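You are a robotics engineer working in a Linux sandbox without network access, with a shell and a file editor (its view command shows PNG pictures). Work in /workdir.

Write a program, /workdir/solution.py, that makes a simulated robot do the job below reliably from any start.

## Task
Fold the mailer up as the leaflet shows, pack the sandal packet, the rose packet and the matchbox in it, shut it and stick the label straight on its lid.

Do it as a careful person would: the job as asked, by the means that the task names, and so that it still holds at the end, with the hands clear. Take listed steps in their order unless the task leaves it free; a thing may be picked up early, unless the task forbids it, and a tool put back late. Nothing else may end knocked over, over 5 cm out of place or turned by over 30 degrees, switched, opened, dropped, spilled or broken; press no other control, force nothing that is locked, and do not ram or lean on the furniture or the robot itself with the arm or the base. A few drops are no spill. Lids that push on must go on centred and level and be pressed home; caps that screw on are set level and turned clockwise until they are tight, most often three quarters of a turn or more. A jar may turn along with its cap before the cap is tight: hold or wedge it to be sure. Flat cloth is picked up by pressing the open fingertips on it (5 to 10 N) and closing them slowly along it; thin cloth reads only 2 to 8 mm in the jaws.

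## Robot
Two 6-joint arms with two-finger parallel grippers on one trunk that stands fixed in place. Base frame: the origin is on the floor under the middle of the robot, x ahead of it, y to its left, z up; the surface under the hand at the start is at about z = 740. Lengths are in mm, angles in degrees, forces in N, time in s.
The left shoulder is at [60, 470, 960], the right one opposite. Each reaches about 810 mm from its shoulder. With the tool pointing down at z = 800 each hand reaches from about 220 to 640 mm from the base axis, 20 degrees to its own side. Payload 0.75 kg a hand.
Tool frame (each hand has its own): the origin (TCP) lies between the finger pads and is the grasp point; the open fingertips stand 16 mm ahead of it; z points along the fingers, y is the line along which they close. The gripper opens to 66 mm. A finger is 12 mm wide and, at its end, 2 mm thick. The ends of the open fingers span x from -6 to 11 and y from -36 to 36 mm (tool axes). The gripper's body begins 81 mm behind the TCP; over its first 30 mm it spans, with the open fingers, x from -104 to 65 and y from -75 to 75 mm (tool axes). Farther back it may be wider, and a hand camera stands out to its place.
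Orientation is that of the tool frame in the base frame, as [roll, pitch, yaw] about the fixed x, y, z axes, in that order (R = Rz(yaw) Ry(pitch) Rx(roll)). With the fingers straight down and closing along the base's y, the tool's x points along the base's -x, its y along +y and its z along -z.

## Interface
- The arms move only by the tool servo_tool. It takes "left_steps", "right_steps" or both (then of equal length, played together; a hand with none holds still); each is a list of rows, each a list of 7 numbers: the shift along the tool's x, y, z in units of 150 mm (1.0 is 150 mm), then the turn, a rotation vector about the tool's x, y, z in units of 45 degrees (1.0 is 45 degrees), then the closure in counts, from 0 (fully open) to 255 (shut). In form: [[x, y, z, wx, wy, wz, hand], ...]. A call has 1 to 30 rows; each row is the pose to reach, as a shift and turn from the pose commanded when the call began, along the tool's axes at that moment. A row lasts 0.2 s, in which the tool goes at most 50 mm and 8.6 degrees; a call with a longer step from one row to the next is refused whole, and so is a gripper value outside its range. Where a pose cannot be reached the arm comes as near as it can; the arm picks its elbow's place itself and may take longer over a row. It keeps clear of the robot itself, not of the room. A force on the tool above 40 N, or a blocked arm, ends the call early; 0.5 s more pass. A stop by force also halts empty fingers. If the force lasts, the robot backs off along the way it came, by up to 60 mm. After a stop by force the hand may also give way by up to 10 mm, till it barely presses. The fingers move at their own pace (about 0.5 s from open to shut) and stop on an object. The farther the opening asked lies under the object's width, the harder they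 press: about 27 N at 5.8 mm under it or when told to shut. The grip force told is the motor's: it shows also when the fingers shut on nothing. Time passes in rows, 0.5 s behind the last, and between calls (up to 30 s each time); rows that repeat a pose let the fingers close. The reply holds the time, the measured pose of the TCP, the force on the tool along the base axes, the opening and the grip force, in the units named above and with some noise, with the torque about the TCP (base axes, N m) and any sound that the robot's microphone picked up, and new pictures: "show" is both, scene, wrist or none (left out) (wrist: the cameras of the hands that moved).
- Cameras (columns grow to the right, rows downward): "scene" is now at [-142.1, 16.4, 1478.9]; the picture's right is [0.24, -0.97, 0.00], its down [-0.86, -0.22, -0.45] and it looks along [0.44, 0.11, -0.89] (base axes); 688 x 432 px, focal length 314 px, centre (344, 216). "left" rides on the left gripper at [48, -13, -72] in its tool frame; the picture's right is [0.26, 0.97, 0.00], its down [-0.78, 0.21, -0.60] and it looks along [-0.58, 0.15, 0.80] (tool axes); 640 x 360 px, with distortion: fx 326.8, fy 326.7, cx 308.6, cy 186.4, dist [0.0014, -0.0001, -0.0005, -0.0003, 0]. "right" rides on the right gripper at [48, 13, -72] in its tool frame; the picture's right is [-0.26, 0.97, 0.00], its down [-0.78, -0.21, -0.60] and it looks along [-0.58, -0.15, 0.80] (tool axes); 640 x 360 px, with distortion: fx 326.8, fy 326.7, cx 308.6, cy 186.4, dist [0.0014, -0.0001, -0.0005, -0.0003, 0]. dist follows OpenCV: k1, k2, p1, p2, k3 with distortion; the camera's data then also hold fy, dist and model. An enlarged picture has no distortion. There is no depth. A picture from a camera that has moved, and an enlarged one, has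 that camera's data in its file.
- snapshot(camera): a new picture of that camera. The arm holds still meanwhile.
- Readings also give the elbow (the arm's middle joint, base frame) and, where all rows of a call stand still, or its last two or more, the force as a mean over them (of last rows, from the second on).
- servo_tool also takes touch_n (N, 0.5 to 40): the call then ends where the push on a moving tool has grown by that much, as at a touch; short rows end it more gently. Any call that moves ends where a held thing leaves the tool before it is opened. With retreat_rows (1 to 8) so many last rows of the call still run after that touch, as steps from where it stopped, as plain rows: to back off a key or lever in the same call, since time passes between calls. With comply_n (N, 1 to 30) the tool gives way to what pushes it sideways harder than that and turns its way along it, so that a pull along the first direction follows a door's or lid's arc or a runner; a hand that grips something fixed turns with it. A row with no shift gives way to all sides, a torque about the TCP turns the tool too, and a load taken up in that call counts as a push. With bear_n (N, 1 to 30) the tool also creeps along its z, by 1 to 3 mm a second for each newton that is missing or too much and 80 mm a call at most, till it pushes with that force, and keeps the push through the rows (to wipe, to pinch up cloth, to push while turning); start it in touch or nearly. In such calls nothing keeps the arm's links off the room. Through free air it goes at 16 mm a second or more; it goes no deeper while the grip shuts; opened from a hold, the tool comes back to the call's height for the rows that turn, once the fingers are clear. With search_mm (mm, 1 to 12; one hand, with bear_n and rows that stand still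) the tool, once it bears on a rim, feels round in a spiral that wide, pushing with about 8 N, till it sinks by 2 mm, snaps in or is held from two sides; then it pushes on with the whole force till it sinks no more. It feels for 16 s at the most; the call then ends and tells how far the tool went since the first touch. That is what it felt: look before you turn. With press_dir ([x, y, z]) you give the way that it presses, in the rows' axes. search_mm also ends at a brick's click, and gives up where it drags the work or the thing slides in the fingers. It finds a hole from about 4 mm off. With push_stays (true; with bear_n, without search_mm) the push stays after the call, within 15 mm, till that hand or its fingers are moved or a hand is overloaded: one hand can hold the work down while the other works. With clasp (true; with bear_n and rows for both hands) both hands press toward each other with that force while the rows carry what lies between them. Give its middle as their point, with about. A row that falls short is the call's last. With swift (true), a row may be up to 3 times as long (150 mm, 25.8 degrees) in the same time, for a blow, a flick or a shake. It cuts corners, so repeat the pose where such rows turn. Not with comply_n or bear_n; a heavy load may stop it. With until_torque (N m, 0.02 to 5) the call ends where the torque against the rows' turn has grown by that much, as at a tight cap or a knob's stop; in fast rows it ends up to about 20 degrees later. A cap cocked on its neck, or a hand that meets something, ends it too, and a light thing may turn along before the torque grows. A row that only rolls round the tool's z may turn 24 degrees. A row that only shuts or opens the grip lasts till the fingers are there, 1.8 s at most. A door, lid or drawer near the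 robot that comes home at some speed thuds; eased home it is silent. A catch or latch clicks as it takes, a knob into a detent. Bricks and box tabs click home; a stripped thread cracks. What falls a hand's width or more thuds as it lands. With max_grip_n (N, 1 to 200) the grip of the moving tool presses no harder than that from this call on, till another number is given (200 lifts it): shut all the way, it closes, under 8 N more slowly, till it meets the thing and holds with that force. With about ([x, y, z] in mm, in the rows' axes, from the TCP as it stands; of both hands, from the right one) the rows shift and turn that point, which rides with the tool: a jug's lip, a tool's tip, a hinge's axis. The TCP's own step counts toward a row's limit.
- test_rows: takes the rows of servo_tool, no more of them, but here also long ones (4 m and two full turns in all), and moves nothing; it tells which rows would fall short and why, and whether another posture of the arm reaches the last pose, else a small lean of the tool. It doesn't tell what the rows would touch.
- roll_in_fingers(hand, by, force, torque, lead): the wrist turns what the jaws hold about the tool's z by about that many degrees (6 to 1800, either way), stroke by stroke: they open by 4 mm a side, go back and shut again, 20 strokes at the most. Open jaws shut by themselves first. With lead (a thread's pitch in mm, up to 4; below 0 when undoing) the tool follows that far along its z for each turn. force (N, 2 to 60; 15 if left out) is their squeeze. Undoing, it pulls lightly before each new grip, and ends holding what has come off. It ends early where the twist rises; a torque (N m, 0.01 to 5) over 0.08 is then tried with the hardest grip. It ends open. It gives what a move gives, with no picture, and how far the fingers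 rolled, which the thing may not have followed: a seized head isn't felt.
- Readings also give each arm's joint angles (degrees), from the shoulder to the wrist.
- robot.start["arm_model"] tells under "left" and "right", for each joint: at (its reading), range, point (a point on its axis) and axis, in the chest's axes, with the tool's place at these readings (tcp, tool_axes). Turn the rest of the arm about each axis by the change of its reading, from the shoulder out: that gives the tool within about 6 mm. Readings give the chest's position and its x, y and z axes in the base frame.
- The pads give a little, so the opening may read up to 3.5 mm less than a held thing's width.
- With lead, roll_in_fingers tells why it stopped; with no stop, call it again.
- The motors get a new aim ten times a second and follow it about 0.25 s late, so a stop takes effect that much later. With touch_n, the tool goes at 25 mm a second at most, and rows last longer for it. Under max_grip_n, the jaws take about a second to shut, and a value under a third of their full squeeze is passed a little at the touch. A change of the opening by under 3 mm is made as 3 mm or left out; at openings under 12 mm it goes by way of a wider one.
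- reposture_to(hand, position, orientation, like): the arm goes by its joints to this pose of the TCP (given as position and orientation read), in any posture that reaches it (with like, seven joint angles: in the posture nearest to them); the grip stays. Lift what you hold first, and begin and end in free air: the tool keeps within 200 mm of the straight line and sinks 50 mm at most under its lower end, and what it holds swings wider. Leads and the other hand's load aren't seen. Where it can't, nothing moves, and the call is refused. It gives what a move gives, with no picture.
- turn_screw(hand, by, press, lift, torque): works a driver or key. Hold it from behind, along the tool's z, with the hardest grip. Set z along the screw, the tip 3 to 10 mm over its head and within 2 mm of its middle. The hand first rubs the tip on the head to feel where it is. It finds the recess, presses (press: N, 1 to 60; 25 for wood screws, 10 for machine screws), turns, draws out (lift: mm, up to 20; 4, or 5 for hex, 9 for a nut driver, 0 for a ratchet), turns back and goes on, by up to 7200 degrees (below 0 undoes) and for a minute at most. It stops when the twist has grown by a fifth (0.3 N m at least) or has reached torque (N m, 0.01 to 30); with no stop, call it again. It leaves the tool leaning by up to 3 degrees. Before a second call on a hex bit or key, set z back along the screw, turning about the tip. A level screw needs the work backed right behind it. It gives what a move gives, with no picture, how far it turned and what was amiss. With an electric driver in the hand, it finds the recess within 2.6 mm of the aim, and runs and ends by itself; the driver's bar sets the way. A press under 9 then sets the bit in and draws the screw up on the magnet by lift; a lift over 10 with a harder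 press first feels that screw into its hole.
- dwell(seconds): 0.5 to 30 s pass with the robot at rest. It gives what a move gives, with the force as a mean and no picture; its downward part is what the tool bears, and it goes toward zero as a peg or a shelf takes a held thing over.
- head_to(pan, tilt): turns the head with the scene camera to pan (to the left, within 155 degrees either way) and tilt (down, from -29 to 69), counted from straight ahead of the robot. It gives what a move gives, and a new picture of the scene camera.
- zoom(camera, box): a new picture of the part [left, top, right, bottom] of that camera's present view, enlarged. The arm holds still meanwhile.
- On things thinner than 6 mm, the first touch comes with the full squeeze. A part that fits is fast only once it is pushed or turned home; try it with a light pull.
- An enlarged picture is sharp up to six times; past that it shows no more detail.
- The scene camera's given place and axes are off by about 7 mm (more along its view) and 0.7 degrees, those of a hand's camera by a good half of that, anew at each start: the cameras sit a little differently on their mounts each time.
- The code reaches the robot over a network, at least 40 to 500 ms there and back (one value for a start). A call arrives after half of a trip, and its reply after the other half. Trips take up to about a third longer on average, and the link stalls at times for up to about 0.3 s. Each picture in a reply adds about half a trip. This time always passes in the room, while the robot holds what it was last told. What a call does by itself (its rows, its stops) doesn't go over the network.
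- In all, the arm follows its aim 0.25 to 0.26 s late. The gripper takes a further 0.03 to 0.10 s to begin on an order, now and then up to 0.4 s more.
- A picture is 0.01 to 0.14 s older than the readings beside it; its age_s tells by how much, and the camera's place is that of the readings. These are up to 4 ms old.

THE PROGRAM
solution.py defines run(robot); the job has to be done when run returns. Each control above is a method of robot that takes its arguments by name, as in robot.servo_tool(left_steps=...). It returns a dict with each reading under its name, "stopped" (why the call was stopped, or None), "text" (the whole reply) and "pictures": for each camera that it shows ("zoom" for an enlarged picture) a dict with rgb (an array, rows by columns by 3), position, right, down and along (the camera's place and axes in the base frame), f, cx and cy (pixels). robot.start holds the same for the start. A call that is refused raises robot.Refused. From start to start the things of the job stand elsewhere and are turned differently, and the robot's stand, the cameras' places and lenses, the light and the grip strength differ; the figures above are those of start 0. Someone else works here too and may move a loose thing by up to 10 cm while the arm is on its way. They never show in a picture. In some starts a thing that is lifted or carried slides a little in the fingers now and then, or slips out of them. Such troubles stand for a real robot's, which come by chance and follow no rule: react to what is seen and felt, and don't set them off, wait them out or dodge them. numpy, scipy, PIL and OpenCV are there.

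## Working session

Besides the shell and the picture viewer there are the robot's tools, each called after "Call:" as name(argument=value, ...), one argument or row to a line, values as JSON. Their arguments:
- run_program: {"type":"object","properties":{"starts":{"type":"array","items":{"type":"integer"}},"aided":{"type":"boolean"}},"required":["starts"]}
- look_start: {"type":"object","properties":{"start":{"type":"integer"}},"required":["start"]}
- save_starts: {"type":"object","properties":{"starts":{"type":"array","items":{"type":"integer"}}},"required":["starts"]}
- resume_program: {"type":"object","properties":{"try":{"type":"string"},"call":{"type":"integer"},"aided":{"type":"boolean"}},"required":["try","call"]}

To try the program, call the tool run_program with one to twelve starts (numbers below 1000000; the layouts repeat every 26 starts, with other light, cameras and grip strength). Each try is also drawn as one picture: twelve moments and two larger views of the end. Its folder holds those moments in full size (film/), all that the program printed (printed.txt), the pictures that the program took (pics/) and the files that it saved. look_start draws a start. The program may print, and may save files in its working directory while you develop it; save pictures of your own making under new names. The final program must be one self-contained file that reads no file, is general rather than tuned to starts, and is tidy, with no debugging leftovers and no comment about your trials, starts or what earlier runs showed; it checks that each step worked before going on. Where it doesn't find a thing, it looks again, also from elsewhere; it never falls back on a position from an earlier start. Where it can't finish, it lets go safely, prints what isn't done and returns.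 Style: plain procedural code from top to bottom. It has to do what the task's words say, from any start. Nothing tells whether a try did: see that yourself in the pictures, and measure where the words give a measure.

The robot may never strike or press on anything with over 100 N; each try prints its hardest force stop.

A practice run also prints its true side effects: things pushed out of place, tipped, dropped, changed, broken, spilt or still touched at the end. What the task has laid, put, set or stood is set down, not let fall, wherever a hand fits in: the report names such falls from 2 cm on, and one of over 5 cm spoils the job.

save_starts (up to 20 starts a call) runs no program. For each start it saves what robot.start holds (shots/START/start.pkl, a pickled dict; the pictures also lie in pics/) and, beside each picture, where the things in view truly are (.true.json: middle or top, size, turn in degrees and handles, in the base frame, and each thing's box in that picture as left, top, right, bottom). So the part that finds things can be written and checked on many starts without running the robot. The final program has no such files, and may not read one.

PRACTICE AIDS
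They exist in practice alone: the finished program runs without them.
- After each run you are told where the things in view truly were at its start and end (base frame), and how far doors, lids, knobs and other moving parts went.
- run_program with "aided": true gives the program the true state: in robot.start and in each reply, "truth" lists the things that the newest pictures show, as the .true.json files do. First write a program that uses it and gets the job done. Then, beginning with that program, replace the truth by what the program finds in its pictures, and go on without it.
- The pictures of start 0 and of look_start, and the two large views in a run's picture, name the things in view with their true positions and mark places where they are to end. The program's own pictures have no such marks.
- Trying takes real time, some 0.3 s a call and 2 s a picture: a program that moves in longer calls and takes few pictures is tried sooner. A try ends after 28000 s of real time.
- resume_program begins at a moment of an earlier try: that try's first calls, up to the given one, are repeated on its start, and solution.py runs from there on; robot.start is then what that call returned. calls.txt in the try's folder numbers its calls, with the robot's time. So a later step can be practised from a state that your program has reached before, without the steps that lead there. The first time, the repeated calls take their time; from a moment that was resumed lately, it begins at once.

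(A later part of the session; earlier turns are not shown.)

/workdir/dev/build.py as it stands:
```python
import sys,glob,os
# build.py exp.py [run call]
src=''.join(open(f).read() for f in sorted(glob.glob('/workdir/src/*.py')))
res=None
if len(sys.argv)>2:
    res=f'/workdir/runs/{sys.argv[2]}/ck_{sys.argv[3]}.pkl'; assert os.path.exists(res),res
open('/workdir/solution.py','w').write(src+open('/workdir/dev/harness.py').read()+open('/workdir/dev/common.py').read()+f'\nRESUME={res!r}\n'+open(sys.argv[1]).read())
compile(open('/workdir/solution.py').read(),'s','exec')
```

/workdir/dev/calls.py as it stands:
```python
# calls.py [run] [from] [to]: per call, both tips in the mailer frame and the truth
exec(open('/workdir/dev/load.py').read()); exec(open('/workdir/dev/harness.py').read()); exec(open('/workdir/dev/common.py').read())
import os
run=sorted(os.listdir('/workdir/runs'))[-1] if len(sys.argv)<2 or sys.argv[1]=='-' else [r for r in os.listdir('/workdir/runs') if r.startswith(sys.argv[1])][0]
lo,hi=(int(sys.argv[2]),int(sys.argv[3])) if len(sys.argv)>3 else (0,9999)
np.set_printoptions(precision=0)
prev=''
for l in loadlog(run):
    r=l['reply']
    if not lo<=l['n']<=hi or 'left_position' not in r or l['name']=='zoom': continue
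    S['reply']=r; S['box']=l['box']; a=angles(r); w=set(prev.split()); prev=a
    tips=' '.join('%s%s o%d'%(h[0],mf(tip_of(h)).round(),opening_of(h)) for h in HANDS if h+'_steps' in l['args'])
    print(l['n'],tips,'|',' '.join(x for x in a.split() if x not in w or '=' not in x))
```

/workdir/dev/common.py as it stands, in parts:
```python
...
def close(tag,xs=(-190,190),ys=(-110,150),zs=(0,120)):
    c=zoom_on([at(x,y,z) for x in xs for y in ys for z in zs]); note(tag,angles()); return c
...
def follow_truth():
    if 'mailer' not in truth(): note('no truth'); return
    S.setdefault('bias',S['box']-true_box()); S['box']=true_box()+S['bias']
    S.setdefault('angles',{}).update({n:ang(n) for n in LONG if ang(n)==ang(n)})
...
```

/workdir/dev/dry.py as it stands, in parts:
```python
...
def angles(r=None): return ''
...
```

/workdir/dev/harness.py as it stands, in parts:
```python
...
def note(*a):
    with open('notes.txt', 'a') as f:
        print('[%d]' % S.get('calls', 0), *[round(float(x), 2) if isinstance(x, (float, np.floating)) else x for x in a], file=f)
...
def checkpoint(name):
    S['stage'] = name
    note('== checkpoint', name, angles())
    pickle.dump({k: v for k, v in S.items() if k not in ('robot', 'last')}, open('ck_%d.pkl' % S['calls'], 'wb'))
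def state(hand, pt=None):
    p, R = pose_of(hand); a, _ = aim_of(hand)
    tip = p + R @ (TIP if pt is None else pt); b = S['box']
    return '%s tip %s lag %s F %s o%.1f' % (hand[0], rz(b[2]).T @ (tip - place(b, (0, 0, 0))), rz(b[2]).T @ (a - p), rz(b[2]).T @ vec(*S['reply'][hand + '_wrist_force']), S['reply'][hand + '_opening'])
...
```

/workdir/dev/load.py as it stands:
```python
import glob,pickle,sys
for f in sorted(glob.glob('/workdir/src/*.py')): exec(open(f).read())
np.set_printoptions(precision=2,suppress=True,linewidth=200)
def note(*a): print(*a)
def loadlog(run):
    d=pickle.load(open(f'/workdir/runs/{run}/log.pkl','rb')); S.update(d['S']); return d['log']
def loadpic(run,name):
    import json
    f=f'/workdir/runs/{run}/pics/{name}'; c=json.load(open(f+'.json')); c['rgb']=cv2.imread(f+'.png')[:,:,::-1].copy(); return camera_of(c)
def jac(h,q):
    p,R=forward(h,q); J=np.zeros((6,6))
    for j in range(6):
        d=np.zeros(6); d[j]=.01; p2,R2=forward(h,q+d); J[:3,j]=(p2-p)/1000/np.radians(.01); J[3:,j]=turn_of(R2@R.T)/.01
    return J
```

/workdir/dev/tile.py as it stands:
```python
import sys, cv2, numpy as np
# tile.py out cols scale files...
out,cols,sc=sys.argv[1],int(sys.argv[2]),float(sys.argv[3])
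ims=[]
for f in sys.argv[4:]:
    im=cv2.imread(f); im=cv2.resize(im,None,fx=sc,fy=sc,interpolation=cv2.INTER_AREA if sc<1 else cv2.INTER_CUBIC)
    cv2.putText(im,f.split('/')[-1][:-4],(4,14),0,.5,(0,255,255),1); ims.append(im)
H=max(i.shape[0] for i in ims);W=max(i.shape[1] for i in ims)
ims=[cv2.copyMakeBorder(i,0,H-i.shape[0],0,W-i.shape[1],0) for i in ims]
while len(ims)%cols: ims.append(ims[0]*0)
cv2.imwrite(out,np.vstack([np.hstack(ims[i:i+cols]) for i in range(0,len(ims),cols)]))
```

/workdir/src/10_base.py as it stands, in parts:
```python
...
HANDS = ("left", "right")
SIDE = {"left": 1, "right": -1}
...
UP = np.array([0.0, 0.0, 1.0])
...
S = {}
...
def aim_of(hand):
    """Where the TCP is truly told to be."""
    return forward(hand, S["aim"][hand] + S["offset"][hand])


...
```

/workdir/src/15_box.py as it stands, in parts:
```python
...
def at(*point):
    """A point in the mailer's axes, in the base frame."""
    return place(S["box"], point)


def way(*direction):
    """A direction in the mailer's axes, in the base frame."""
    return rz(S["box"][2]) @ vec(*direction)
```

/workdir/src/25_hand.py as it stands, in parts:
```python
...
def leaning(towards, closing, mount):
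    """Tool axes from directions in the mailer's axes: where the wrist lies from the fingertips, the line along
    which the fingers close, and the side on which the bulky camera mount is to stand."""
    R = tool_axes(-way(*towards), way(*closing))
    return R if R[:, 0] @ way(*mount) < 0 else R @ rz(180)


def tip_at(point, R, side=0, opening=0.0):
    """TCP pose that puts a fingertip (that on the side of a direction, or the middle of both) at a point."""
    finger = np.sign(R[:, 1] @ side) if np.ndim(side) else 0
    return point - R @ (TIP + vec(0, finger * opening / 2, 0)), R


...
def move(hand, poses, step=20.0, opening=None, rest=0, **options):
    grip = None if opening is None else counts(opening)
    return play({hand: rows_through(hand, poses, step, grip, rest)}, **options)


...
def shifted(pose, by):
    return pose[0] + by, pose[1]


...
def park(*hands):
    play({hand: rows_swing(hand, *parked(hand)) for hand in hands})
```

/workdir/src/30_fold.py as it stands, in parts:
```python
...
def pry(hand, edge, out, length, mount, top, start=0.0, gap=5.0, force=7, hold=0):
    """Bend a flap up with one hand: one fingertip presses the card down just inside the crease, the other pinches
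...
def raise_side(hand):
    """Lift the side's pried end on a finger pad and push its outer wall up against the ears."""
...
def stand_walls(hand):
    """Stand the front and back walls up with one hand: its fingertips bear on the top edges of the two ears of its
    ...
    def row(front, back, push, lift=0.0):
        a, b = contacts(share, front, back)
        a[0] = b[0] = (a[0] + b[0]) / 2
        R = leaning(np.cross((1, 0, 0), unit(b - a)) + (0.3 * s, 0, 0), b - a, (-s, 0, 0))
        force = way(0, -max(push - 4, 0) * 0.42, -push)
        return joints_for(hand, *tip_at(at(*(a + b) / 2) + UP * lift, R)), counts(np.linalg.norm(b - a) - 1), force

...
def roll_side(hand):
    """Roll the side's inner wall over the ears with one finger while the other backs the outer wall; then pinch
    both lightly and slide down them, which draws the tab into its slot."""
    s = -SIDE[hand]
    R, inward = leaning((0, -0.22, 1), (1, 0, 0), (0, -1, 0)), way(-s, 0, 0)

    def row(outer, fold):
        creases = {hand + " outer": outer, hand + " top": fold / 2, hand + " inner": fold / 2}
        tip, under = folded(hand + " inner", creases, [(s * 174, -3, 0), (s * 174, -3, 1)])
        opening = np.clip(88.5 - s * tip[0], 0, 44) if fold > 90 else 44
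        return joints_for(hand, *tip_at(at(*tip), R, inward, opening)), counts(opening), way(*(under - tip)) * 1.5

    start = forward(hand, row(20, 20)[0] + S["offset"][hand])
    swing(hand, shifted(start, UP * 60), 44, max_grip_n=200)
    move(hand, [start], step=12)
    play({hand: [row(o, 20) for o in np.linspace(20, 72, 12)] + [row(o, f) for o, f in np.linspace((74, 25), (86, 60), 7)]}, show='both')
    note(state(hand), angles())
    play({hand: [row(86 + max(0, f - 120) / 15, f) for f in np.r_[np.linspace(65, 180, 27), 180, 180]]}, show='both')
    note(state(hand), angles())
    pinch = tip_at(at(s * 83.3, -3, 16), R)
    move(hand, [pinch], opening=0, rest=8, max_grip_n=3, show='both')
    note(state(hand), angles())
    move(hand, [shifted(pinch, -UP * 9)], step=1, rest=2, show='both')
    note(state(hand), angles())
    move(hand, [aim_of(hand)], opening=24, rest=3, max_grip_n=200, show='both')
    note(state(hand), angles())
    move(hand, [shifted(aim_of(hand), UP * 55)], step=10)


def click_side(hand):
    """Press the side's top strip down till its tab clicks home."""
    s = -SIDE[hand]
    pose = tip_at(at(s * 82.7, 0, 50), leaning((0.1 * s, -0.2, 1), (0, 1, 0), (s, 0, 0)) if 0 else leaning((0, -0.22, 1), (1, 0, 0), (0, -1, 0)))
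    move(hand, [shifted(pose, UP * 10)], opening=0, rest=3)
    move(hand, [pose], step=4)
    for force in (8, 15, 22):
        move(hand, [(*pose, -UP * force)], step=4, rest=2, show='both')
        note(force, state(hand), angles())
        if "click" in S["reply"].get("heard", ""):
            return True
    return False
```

```bash
cd /workdir && python3 dev/calls.py; grep -E "!!|sound|FAIL|Error|front" runs/041*/notes.txt
```

```text
164 r[185.  -2. 102.] o43 | [348, -27, 741] y-94 t0 F=87 B=86 eLF=75 eLB=80 oL=1 tL=0 tR=1 iL=0 iR=13 wL=0
165 r[184.  -3.  44.] o43 | [348, -28, 741] y-94 t0 eRF=85 oR=51
166 r[81. -4. 72.] o43 | [348, -28, 741] y-93 t0 eLF=74 eRF=90 eLB=79 oR=90 tR=26 iR=31 wR=0
167 r[85.  1. 17.] o8 | [348, -29, 741] y-93 t0 eLF=73 eRF=89 eLB=78 eRB=89 tR=80 iR=99
168 l[-89.   4.  37.] o25 | [348, -29, 742] y-93 t1 tR=82 iR=97
169 r[85.  1. 18.] o6 | [348, -29, 742] y-93 t1 tR=84
170 r[85.  2. 11.] o6 | [348, -29, 741] y-93 t0 eLF=72 eRF=90 eLB=77 eRB=90 tR=87 iR=93
171 r[82. -3.  9.] o24 | [348, -29, 741] y-93 t0 eLF=71 eRF=89 eLB=76 eRB=89 oR=89 iR=92
172 r[83. -5. 62.] o24 | [348, -30, 742] y-93 t1
173 r[84.  0. 61.] o0 | [349, -30, 743] y-93 t1 wR=0
174 r[83.  2. 51.] o0 | [349, -30, 742] y-92 t1 eLF=70 eLB=75 wL=0
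175 r[84.  1. 49.] o0 | [349, -30, 741] y-92 t0 eLF=69 eLB=74 tR=91 iR=88
176 r[85.  0. 47.] o0 | [350, -31, 741] y-92 t0 eLF=68 eLB=73 oL=3 oR=90 tR=97 iR=82 wL=-1
177 r[85. -0. 47.] o0 | [349, -32, 741] y-92 t0 eRF=90 eLB=74 eRB=90 oL=2
178 l[-87.   8.  48.] o28 | [349, -32, 742] y-92 t1 eLF=70 eLB=77 eRB=89 oL=1
179 l[-128.  -19.  117.] o28 | [349, -32, 742] y-92 t1 F=92 B=91 lid=-1 wR=0
180 r[85.  0. 57.] o0 | [346, -33, 741] y-88 t0
181 r[ 83.   1. 134.] o0 | [346, -33, 741] y-88 t0 eLF=70 eLB=77 tuck=0
182 l[-430.  -96.  283.] o28 | [346, -33, 741] y-88 t0 F=92 B=91 eRB=89
183 r[389. -44. 284.] o0 | [346, -33, 741] y-88 t0
[167]   !! stopped in row 29 (right hand): the held thing left the tool; the commanded pose is now the measured one
[170]   sound heard click
```

```bash
cd /workdir; python3 - <<'E'
s=open('src/30_fold.py').read()
s=s.replace('''        a[0] = b[0] = (a[0] + b[0]) / 2
''','''        a[0] = b[0] = (a[0] + b[0]) / 2 - s * np.clip(push - 4, 0, 8) * 0.7
''')
a=s.index("    move(hand, [shifted(pinch, -UP * 9)]")
s=s[:a]+'''    move(hand, [shifted(pinch, -UP * 9)], step=1, rest=2, show='both')
    note(state(hand), angles())
    return clicked()


def clicked():
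    return "click" in S["reply"].get("heard", "")


def side_grasp(hand, height):
    return tip_at(at(-SIDE[hand] * 83.3, -3, height), leaning((0, -0.22, 1), (1, 0, 0), (0, -1, 0)))


def click_side(hand):
    """Press the side's top strip down till its tab clicks home."""
    pose = side_grasp(hand, 50)
    move(hand, [aim_of(hand)], opening=30, rest=3, max_grip_n=200)
    move(hand, [shifted(pose, UP * 12)], step=10)
    move(hand, [shifted(pose, UP * 10)], opening=0, rest=3)
    move(hand, [pose], step=4)
    for force in range(4, 23, 3):
        move(hand, [(*pose, -UP * force)], step=4, rest=1, show='both')
        note(force, state(hand), angles())
        if clicked():
            return True
    return False


def leave_ears(hand):
    pose = aim_of(hand)
    move(hand, [pose, shifted(pose, UP * 8)], step=3, rest=1)
    move(hand, [shifted(pose, way(-SIDE[hand] * 50, -30, 70))])
'''
open('src/30_fold.py','w').write(s)
E
cat > dev/e17.py <<'E'
def experiment():
    S['watch']=['lid','tuck','left wing','right wing']
    stand_walls('left'); close('held', zs=(0, 200)); follow_truth(); checkpoint('held')
    ok=roll_side('right'); checkpoint('rolled')
    if not ok and 'DRY' not in globals(): note(click_side('right')); return
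    move('right',[side_grasp('right',16)],opening=20,rest=2,max_grip_n=15)
    leave_ears('left')
    move('right',[side_grasp('right',16)],opening=0,rest=5,max_grip_n=15)
    park('left'); close('one side',zs=(0,200)); follow_truth(); checkpoint('one side')
    pry('left',(-185,-22),(-1,0,0),47,(0,-1,0),28,force=8,hold=3); checkpoint('side pried')
    raise_side('left'); checkpoint('side up')
    ok=roll_side('left'); checkpoint('rolled')
    if not ok: note(click_side('left'))
    for h in HANDS:
        move(h,[aim_of(h)],opening=24,rest=2,max_grip_n=200)
    for h in HANDS: move(h,[shifted(aim_of(h),way(0,-10,70))])
    park(*HANDS); close('two sides',zs=(0,200)); follow_truth(); checkpoint('two sides')
E
python3 dev/build.py dev/e17.py 039_start13 154 && python3 dev/dry.py | tail -15
```

```text
leave_ears:902<experiment:8 left left wing -11.0 bar
pry:704<experiment:11 left feeder -16.0 finger
pry:705<experiment:11 left feeder -16.0 finger
pry:706<experiment:11 left feeder -15.0 finger
pry:708<experiment:11 left feeder -10.2 finger
pry:715<experiment:11 left feeder -8.6 finger
raise_side:802<experiment:12 left feeder 0.7 finger
raise_side:803<experiment:12 left feeder -17.1 bar
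raise_side:803<experiment:12 left feeder2 -17.1 bar
raise_side:805<experiment:12 left feeder -17.6 bar
raise_side:805<experiment:12 left feeder2 -17.4 bar
roll_side:864<experiment:13 left feeder -9.0 finger
roll_side:865<experiment:13 left feeder -9.0 finger
roll_side:867<experiment:13 hands -0.5 bar bar
dry run done
```

Call:
resume_program(
  try="039_start13",
  call=154,
  aided=true,
)

```text
start 13: the program ran to its end; ended at 480 s after 27 calls; force stops 0; side effects: order left back ear is still touched; order right inner is still touched; order left front ear is still touched; order left dust is still touched; picture: runs/042_start13/film.png
truly, at the start (base frame, mm): mailer middle [345.0, -61.0, 741.0], turned -97.0 degrees; sandal packet middle [479.0, -261.0, 751.0], turned 126.0 degrees; mailer inside top [349.0, -62.0, 742.0], turned -97.0 degrees; rose packet middle [578.0, -277.0, 751.0], turned -85.0 degrees; matchbox middle [311.0, -288.0, 748.0], turned -100.0 degrees; label middle [575.0, 231.0, 815.0], turned -82.0 degrees; mailer right inner wall middle [326.0, -222.0, 741.0], turned to 0.0 degrees (shut 90.0, open 0.0); mailer right wall top middle [329.0, -197.0, 741.0], turned to -0.0 degrees (shut 90.0, open 0.0); mailer right outer wall middle [332.0, -170.0, 741.0], turned to -0.0 degrees (shut 90.0, open 0.0); mailer right back ear middle [405.0, -174.0, 741.0], turned to 0.0 degrees (shut 90.0, open 0.0); green pot middle [330.0, -360.0, 762.0], turned -90.0 degrees; mailer right front ear middle [260.0, -157.0, 741.0], turned to -0.0 degrees (shut 90.0, open 0.0); mailer right lid wing middle [483.0, -173.0, 741.0], turned to 0.0 degrees (shut 90.0, open 0.0); mailer back wall middle [419.0, -70.0, 741.0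], turned to -0.0 degrees (shut 90.0, open 0.0); mailer front wall middle [271.0, -52.0, 741.0], turned to 0.0 degrees (shut 90.0, open 0.0); mailer left front ear middle [284.0, 52.0, 741.0], turned to -0.0 degrees (shut 90.0, open 0.0)
truly, at the end (base frame, mm): mailer middle [345.0, -26.0, 741.0], turned -93.0 degrees; sandal packet middle [479.0, -261.0, 751.0], turned 126.0 degrees; mailer inside top [349.0, -26.0, 742.0], turned -93.0 degrees; rose packet middle [578.0, -277.0, 751.0], turned -85.0 degrees; matchbox middle [311.0, -288.0, 748.0], turned -100.0 degrees; label middle [575.0, 231.0, 815.0], turned -82.0 degrees; mailer right inner wall middle [340.0, -129.0, 783.0], turned to 81.6 degrees (shut 90.0, open 0.0); mailer left back ear middle [380.0, 53.0, 764.0], turned to 95.5 degrees (shut 90.0, open 0.0); mailer left front ear middle [318.0, 61.0, 766.0], turned to 83.5 degrees (shut 90.0, open 0.0); mailer right front ear middle [309.0, -107.0, 766.0], turned to 91.6 degrees (shut 90.0, open 0.0); mailer right wall top middle [338.0, -150.0, 773.0], turned to 41.5 degrees (shut 90.0, open 0.0); mailer left outer wall middle [352.0, 84.0, 741.0], turned to 1.0 degrees (shut 90.0, open 0.0); mailer right outer wall middle [340.0, -131.0, 756.0], turned to 37.5 degrees (shut 90.0, open 0.0); mailer right back ear middle [370.0, -112.0, 764.0], turned to 87.4 degrees (shut 90.0, open 0.0); mailer left lid wing middle [405.0, 66.0, 841.0], turned to -0.7 degrees (shut 90.0, open 0.0); mailer left wall top middle [353.0, 110.0, 742.0], turned to 0.0 degrees (shut 90.0, open 0.0)
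truly, parts that move: mailer right inner wall turns from 90 (shut) to 0 (open) degrees: 0 at the start, 0 to 113.6 on the way, 81.6 at the end; mailer right wall top turns from 90 (shut) to 0 (open) degrees: -0 at the start, -0 to 68.4 on the way, 41.5 at the end; mailer right outer wall turns from 90 (shut) to 0 (open) degrees: -0 at the start, -0 to 90.6 on the way, 37.5 at the end; mailer right back ear turns from 90 (shut) to 0 (open) degrees: 0 at the start, 0 to 90.1 on the way, 87.4 at the end; mailer right front ear turns from 90 (shut) to 0 (open) degrees: -0 at the start, -0 to 92.2 on the way, 91.6 at the end; mailer right lid wing turns from 90 (shut) to 0 (open) degrees: 0 at the start, 0 to 0.1 on the way, 0.1 at the end; mailer back wall turns from 90 (shut) to 0 (open) degrees: -0 at the start, -0 to 88.3 on the way, 88.3 at the end; mailer front wall turns from 90 (shut) to 0 (open) degrees: 0 at the start, 0 to 81.7 on the way, 81.7 at the end
```

```bash
cd /workdir && python3 dev/calls.py; grep -E "!!|sound|FAIL|Error|front" runs/042*/notes.txt
```

```text
155 l[-118.    7.   97.] o65 | [349, -26, 741] y-96 t0 F=74 B=60 eLF=85 eRB=87 oL=0 tL=0 iL=0 lid=0 tuck=0 wL=0
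156 l[-85.   9.  59.] o65 | [349, -26, 741] y-96 t0
157 l[-85.   7.  48.] o64 | [348, -25, 741] y-95 t0 F=76 eLF=83 eLB=88
158 l[-79.   7.  48.] o64 | [348, -25, 741] y-95 t0 B=62 eLF=93 eLB=99
159 l[-81.   4.  46.] o51 | [347, -25, 741] y-95 t0 F=79 B=72 eLF=91 eLB=95 lid=-1
160 l[-79.   1.  42.] o35 | [345, -25, 741] y-95 t0 F=81 B=82 eLF=89 eLB=99 lid=-2
161 l[-80.   1.  41.] o30 | [345, -25, 741] y-95 t0 F=78 B=84 eLF=86 eLB=97 wL=-1
162 l[-79.   0.  39.] o25 | [345, -25, 741] y-95 t0 F=79 B=85 eLF=85 eLB=95 wL=0
163 l[-79.   0.  37.] o20 | [345, -26, 741] y-95 t0 F=82 B=88 eLF=86 eLB=96 lid=-1 wL=-1
165 r[186.  -3. 102.] o43 | [345, -26, 741] y-95 t0 eLF=85 tR=1 iR=13
166 r[183.  -5.  44.] o43 | [345, -26, 741] y-95 t0 oR=52
167 r[81. -4. 72.] o43 | [345, -26, 741] y-95 t0 eRF=90 eRB=90 oR=91 tR=26 iR=31 wR=0
168 r[85. -1. 12.] o9 | [345, -26, 741] y-95 t0 oR=90 tL=0 tR=68 iR=112
169 r[86. -2. 15.] o6 | [344, -28, 743] y-95 t1 eLF=83 eLB=94 oL=1
170 r[84.  2. 10.] o6 | [346, -26, 741] y-93 t0 eLF=84 eLB=96 tR=66 iR=114
171 r[81. -1. 10.] o30 | [346, -26, 741] y-93 t0 eRF=89 eRB=89 oR=89 tR=58 iR=102
172 r[82. -5. 61.] o30 | [346, -26, 741] y-93 t0 eRF=84 eRB=88 oR=57 tR=38 iR=67 wR=0
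173 r[80. -3. 62.] o0 | [346, -26, 741] y-93 t0 oR=43 tR=39 iR=71
174 r[80. -3. 53.] o0 | [346, -26, 741] y-93 t0 eRF=88 oR=39 tL=0 tR=42 iR=79
175 r[80. -3. 53.] o0 | [346, -26, 741] y-93 t0 eRF=89 iR=80
176 r[80. -3. 53.] o0 | [346, -26, 741] y-93 t0
177 r[81. -3. 53.] o0 | [346, -26, 741] y-93 t0 oR=38
178 r[81. -3. 53.] o0 | [346, -26, 741] y-93 t0 eRF=90
179 r[81. -3. 53.] o0 | [346, -26, 741] y-93 t0 eRF=91
180 r[81. -2. 53.] o0 | [345, -26, 741] y-93 t0 eRF=92 iR=81
181 r[82. -3. 52.] o0 | [345, -26, 741] y-93 t0 eRB=87 iR=82
```

```bash
cd /workdir && ls runs/042_start13/pics | head -30 | tr '\n' ' '; python3 dev/tile.py view/a.png 2 1.1 $(ls runs/042_start13/pics/*_zoom.png | head -1) $(ls runs/042_start13/pics/*_left.png | sed -n '2p;4p;7p'); grep "l tip" runs/04[02]_start13/notes.txt | cut -c1-130
```

```text
197_zoom.json 197_zoom.png 200_left.json 200_left.png 200_scene.json 200_scene.png 201_left.json 201_left.png 201_scene.json 201_scene.png 202_left.json 202_left.png 202_scene.json 202_scene.png 203_left.json 203_left.png 203_scene.json 203_scene.png 204_left.json 204_left.png 204_scene.json 204_scene.png 205_left.json 205_left.png 205_scene.json 205_scene.png 206_left.json 206_left.png 206_scene.json 206_scene.png runs/040_start13/notes.txt:[157] 0.42 l tip [-84.9   7.4  48. ] lag [-0.6  1.7  0.4] F [-1.5 -1.8  4.8] o64.8 [348, -25, 741] y-95
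runs/040_start13/notes.txt:[158] 0.42 l tip [-85.4   6.2  47.8] lag [-0.1  2.8  0.6] F [-1.9  0.7 17.8] o63.7 [348, -25, 741] y-95
runs/040_start13/notes.txt:[160] [85. 85.] l tip [-86.4   0.1  41.3] lag [ 0.9  2.9 -0.3] F [-10.9  -7.5  17.6] o36.0 [348, -27, 7
runs/040_start13/notes.txt:[161] [89.  88.1] l tip [-88.1   1.   39.4] lag [ 2.5  2.3 -0.5] F [2.  7.4 9.4] o30.2 [348, -27, 743] 
runs/040_start13/notes.txt:[162] [93.  90.1] l tip [-87.7   1.1  37.8] lag [ 2.1  2.8 -0.8] F [ 0.1  4.  11.4] o25.9 [348, -27, 74
runs/042_start13/notes.txt:[157] 0.42 l tip [-84.9   7.4  48. ] lag [-0.6  1.7  0.4] F [-1.5 -1.8  4.8] o64.8 [348, -25, 741] y-95
runs/042_start13/notes.txt:[158] 0.42 l tip [-78.9   7.1  47.7] lag [-1.1  2.   0.6] F [-4.2 -1.7 15.2] o64.0 [348, -25, 741] y-95
runs/042_start13/notes.txt:[160] [85. 85.] l tip [-78.7   0.9  42.4] lag [-1.2  2.3 -1.3] F [-4.4 -1.6 18.2] o35.5 [345, -25, 741]
runs/042_start13/notes.txt:[161] [89. 89.] l tip [-79.6   1.   40.9] lag [-0.3  2.1 -2.1] F [5.3 9.7 9.4] o30.6 [345, -25, 741] y-
runs/042_start13/notes.txt:[162] [93.  92.9] l tip [-79.3   0.   39.3] lag [-0.6  2.9 -3.1] F [ 3.2  6.4 11.8] o25.9 [345, -25, 74
```

View /workdir/view/a.png

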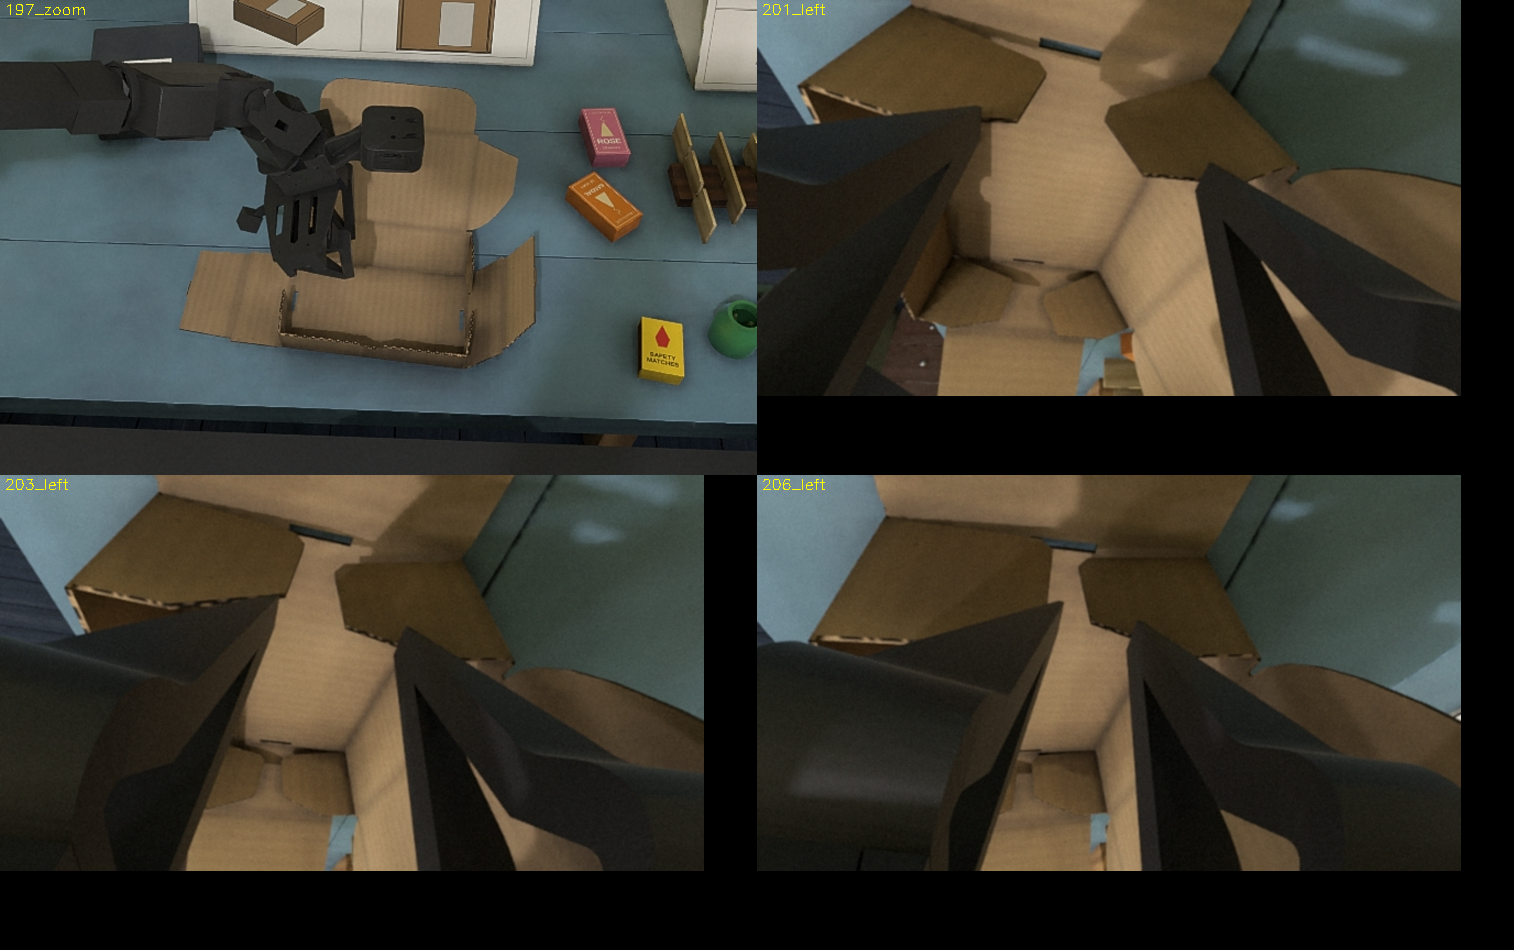

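```bash
cd /workdir && cat > solution.py <<'E'
def run(robot):
    robot.head_to(pan=20, tilt=50)
    robot.zoom(camera="scene", box=[230,150,460,294])
E
```

```text
(no output)
```

Call:
resume_program(
  try="040_start13",
  call=161,
  aided=true,
)

```text
start 13: the program ran to its end; ended at 441 s after 2 calls; force stops 0; side effects: order left front ear is still touched; order left back ear is still touched; picture: runs/043_start13/film.png
truly, at the start (base frame, mm): mailer middle [345.0, -61.0, 741.0], turned -97.0 degrees; sandal packet middle [479.0, -261.0, 751.0], turned 126.0 degrees; mailer inside top [349.0, -62.0, 742.0], turned -97.0 degrees; rose packet middle [578.0, -277.0, 751.0], turned -85.0 degrees; matchbox middle [311.0, -288.0, 748.0], turned -100.0 degrees; label middle [575.0, 231.0, 815.0], turned -82.0 degrees; mailer right inner wall middle [326.0, -222.0, 741.0], turned to 0.0 degrees (shut 90.0, open 0.0); mailer right wall top middle [329.0, -197.0, 741.0], turned to -0.0 degrees (shut 90.0, open 0.0); mailer right outer wall middle [332.0, -170.0, 741.0], turned to -0.0 degrees (shut 90.0, open 0.0); mailer right back ear middle [405.0, -174.0, 741.0], turned to 0.0 degrees (shut 90.0, open 0.0); green pot middle [330.0, -360.0, 762.0], turned -90.0 degrees; mailer right front ear middle [260.0, -157.0, 741.0], turned to -0.0 degrees (shut 90.0, open 0.0); mailer right lid wing middle [483.0, -173.0, 741.0], turned to 0.0 degrees (shut 90.0, open 0.0); mailer back wall middle [419.0, -70.0, 741.0], turned to -0.0 degrees (shut 90.0, open 0.0); mailer front wall middle [271.0, -52.0, 741.0], turned to 0.0 degrees (shut 90.0, open 0.0); mailer left front ear middle [284.0, 52.0, 741.0], turned to -0.0 degrees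 (shut 90.0, open 0.0)
truly, at the end (base frame, mm): mailer middle [348.0, -27.0, 743.0], turned -94.0 degrees; sandal packet middle [479.0, -261.0, 751.0], turned 126.0 degrees; mailer inside top [352.0, -27.0, 744.0], turned -94.0 degrees; rose packet middle [578.0, -277.0, 751.0], turned -85.0 degrees; matchbox middle [311.0, -288.0, 748.0], turned -100.0 degrees; label middle [575.0, 231.0, 815.0], turned -82.0 degrees; mailer left back ear middle [384.0, 58.0, 765.0], turned to 80.9 degrees (shut 90.0, open 0.0); mailer left front ear middle [321.0, 64.0, 766.0], turned to 75.4 degrees (shut 90.0, open 0.0); mailer left outer wall middle [355.0, 82.0, 741.0], turned to 1.1 degrees (shut 90.0, open 0.0); mailer left wall top middle [356.0, 109.0, 741.0], turned to 0.0 degrees (shut 90.0, open 0.0); mailer left lid wing middle [413.0, 66.0, 840.0], turned to 0.1 degrees (shut 90.0, open 0.0); mailer left inner wall middle [358.0, 134.0, 741.0], turned to -0.0 degrees (shut 90.0, open 0.0); mailer back wall middle [400.0, -30.0, 767.0], turned to 85.6 degrees (shut 90.0, open 0.0); mailer front wall middle [294.0, -23.0, 766.0], turned to 83.2 degrees (shut 90.0, open 0.0); mailer lid middle [407.0, -29.0, 840.0], turned to -0.7 degrees (shut 90.0, open 0.0); mailer tuck flap middle [413.0, -28.0, 911.0], turned to 0.2 degrees (shut 90.0, open 0.0)
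truly, parts that move: mailer right inner wall turns from 90 (shut) to 0 (open) degrees: 0 at the start, 0 to 0 on the way, 0 at the end; mailer right wall top turns from 90 (shut) to 0 (open) degrees: -0 at the start, -0 to -0 on the way, -0 at the end; mailer right outer wall turns from 90 (shut) to 0 (open) degrees: -0 at the start, -0 to 52.5 on the way, 52.5 at the end; mailer right back ear turns from 90 (shut) to 0 (open) degrees: 0 at the start, 0 to 87.4 on the way, 87.4 at the end; mailer right front ear turns from 90 (shut) to 0 (open) degrees: -0 at the start, -0 to 84.3 on the way, 84.3 at the end; mailer right lid wing turns from 90 (shut) to 0 (open) degrees: 0 at the start, 0 to 0 on the way, 0 at the end; mailer back wall turns from 90 (shut) to 0 (open) degrees: -0 at the start, -0 to 85.6 on the way, 85.6 at the end; mailer front wall turns from 90 (shut) to 0 (open) degrees: 0 at the start, 0 to 83.2 on the way, 83.2 at the end
```

```bash
cd /workdir && python3 dev/tile.py view/a.png 2 1.1 $(ls runs/040_start13/pics/*_left.png | sed -n '2p;3p;4p;5p;6p') $(ls runs/043_start13/pics/*_zoom.png | tail -1)
```

```text
(no output)
```

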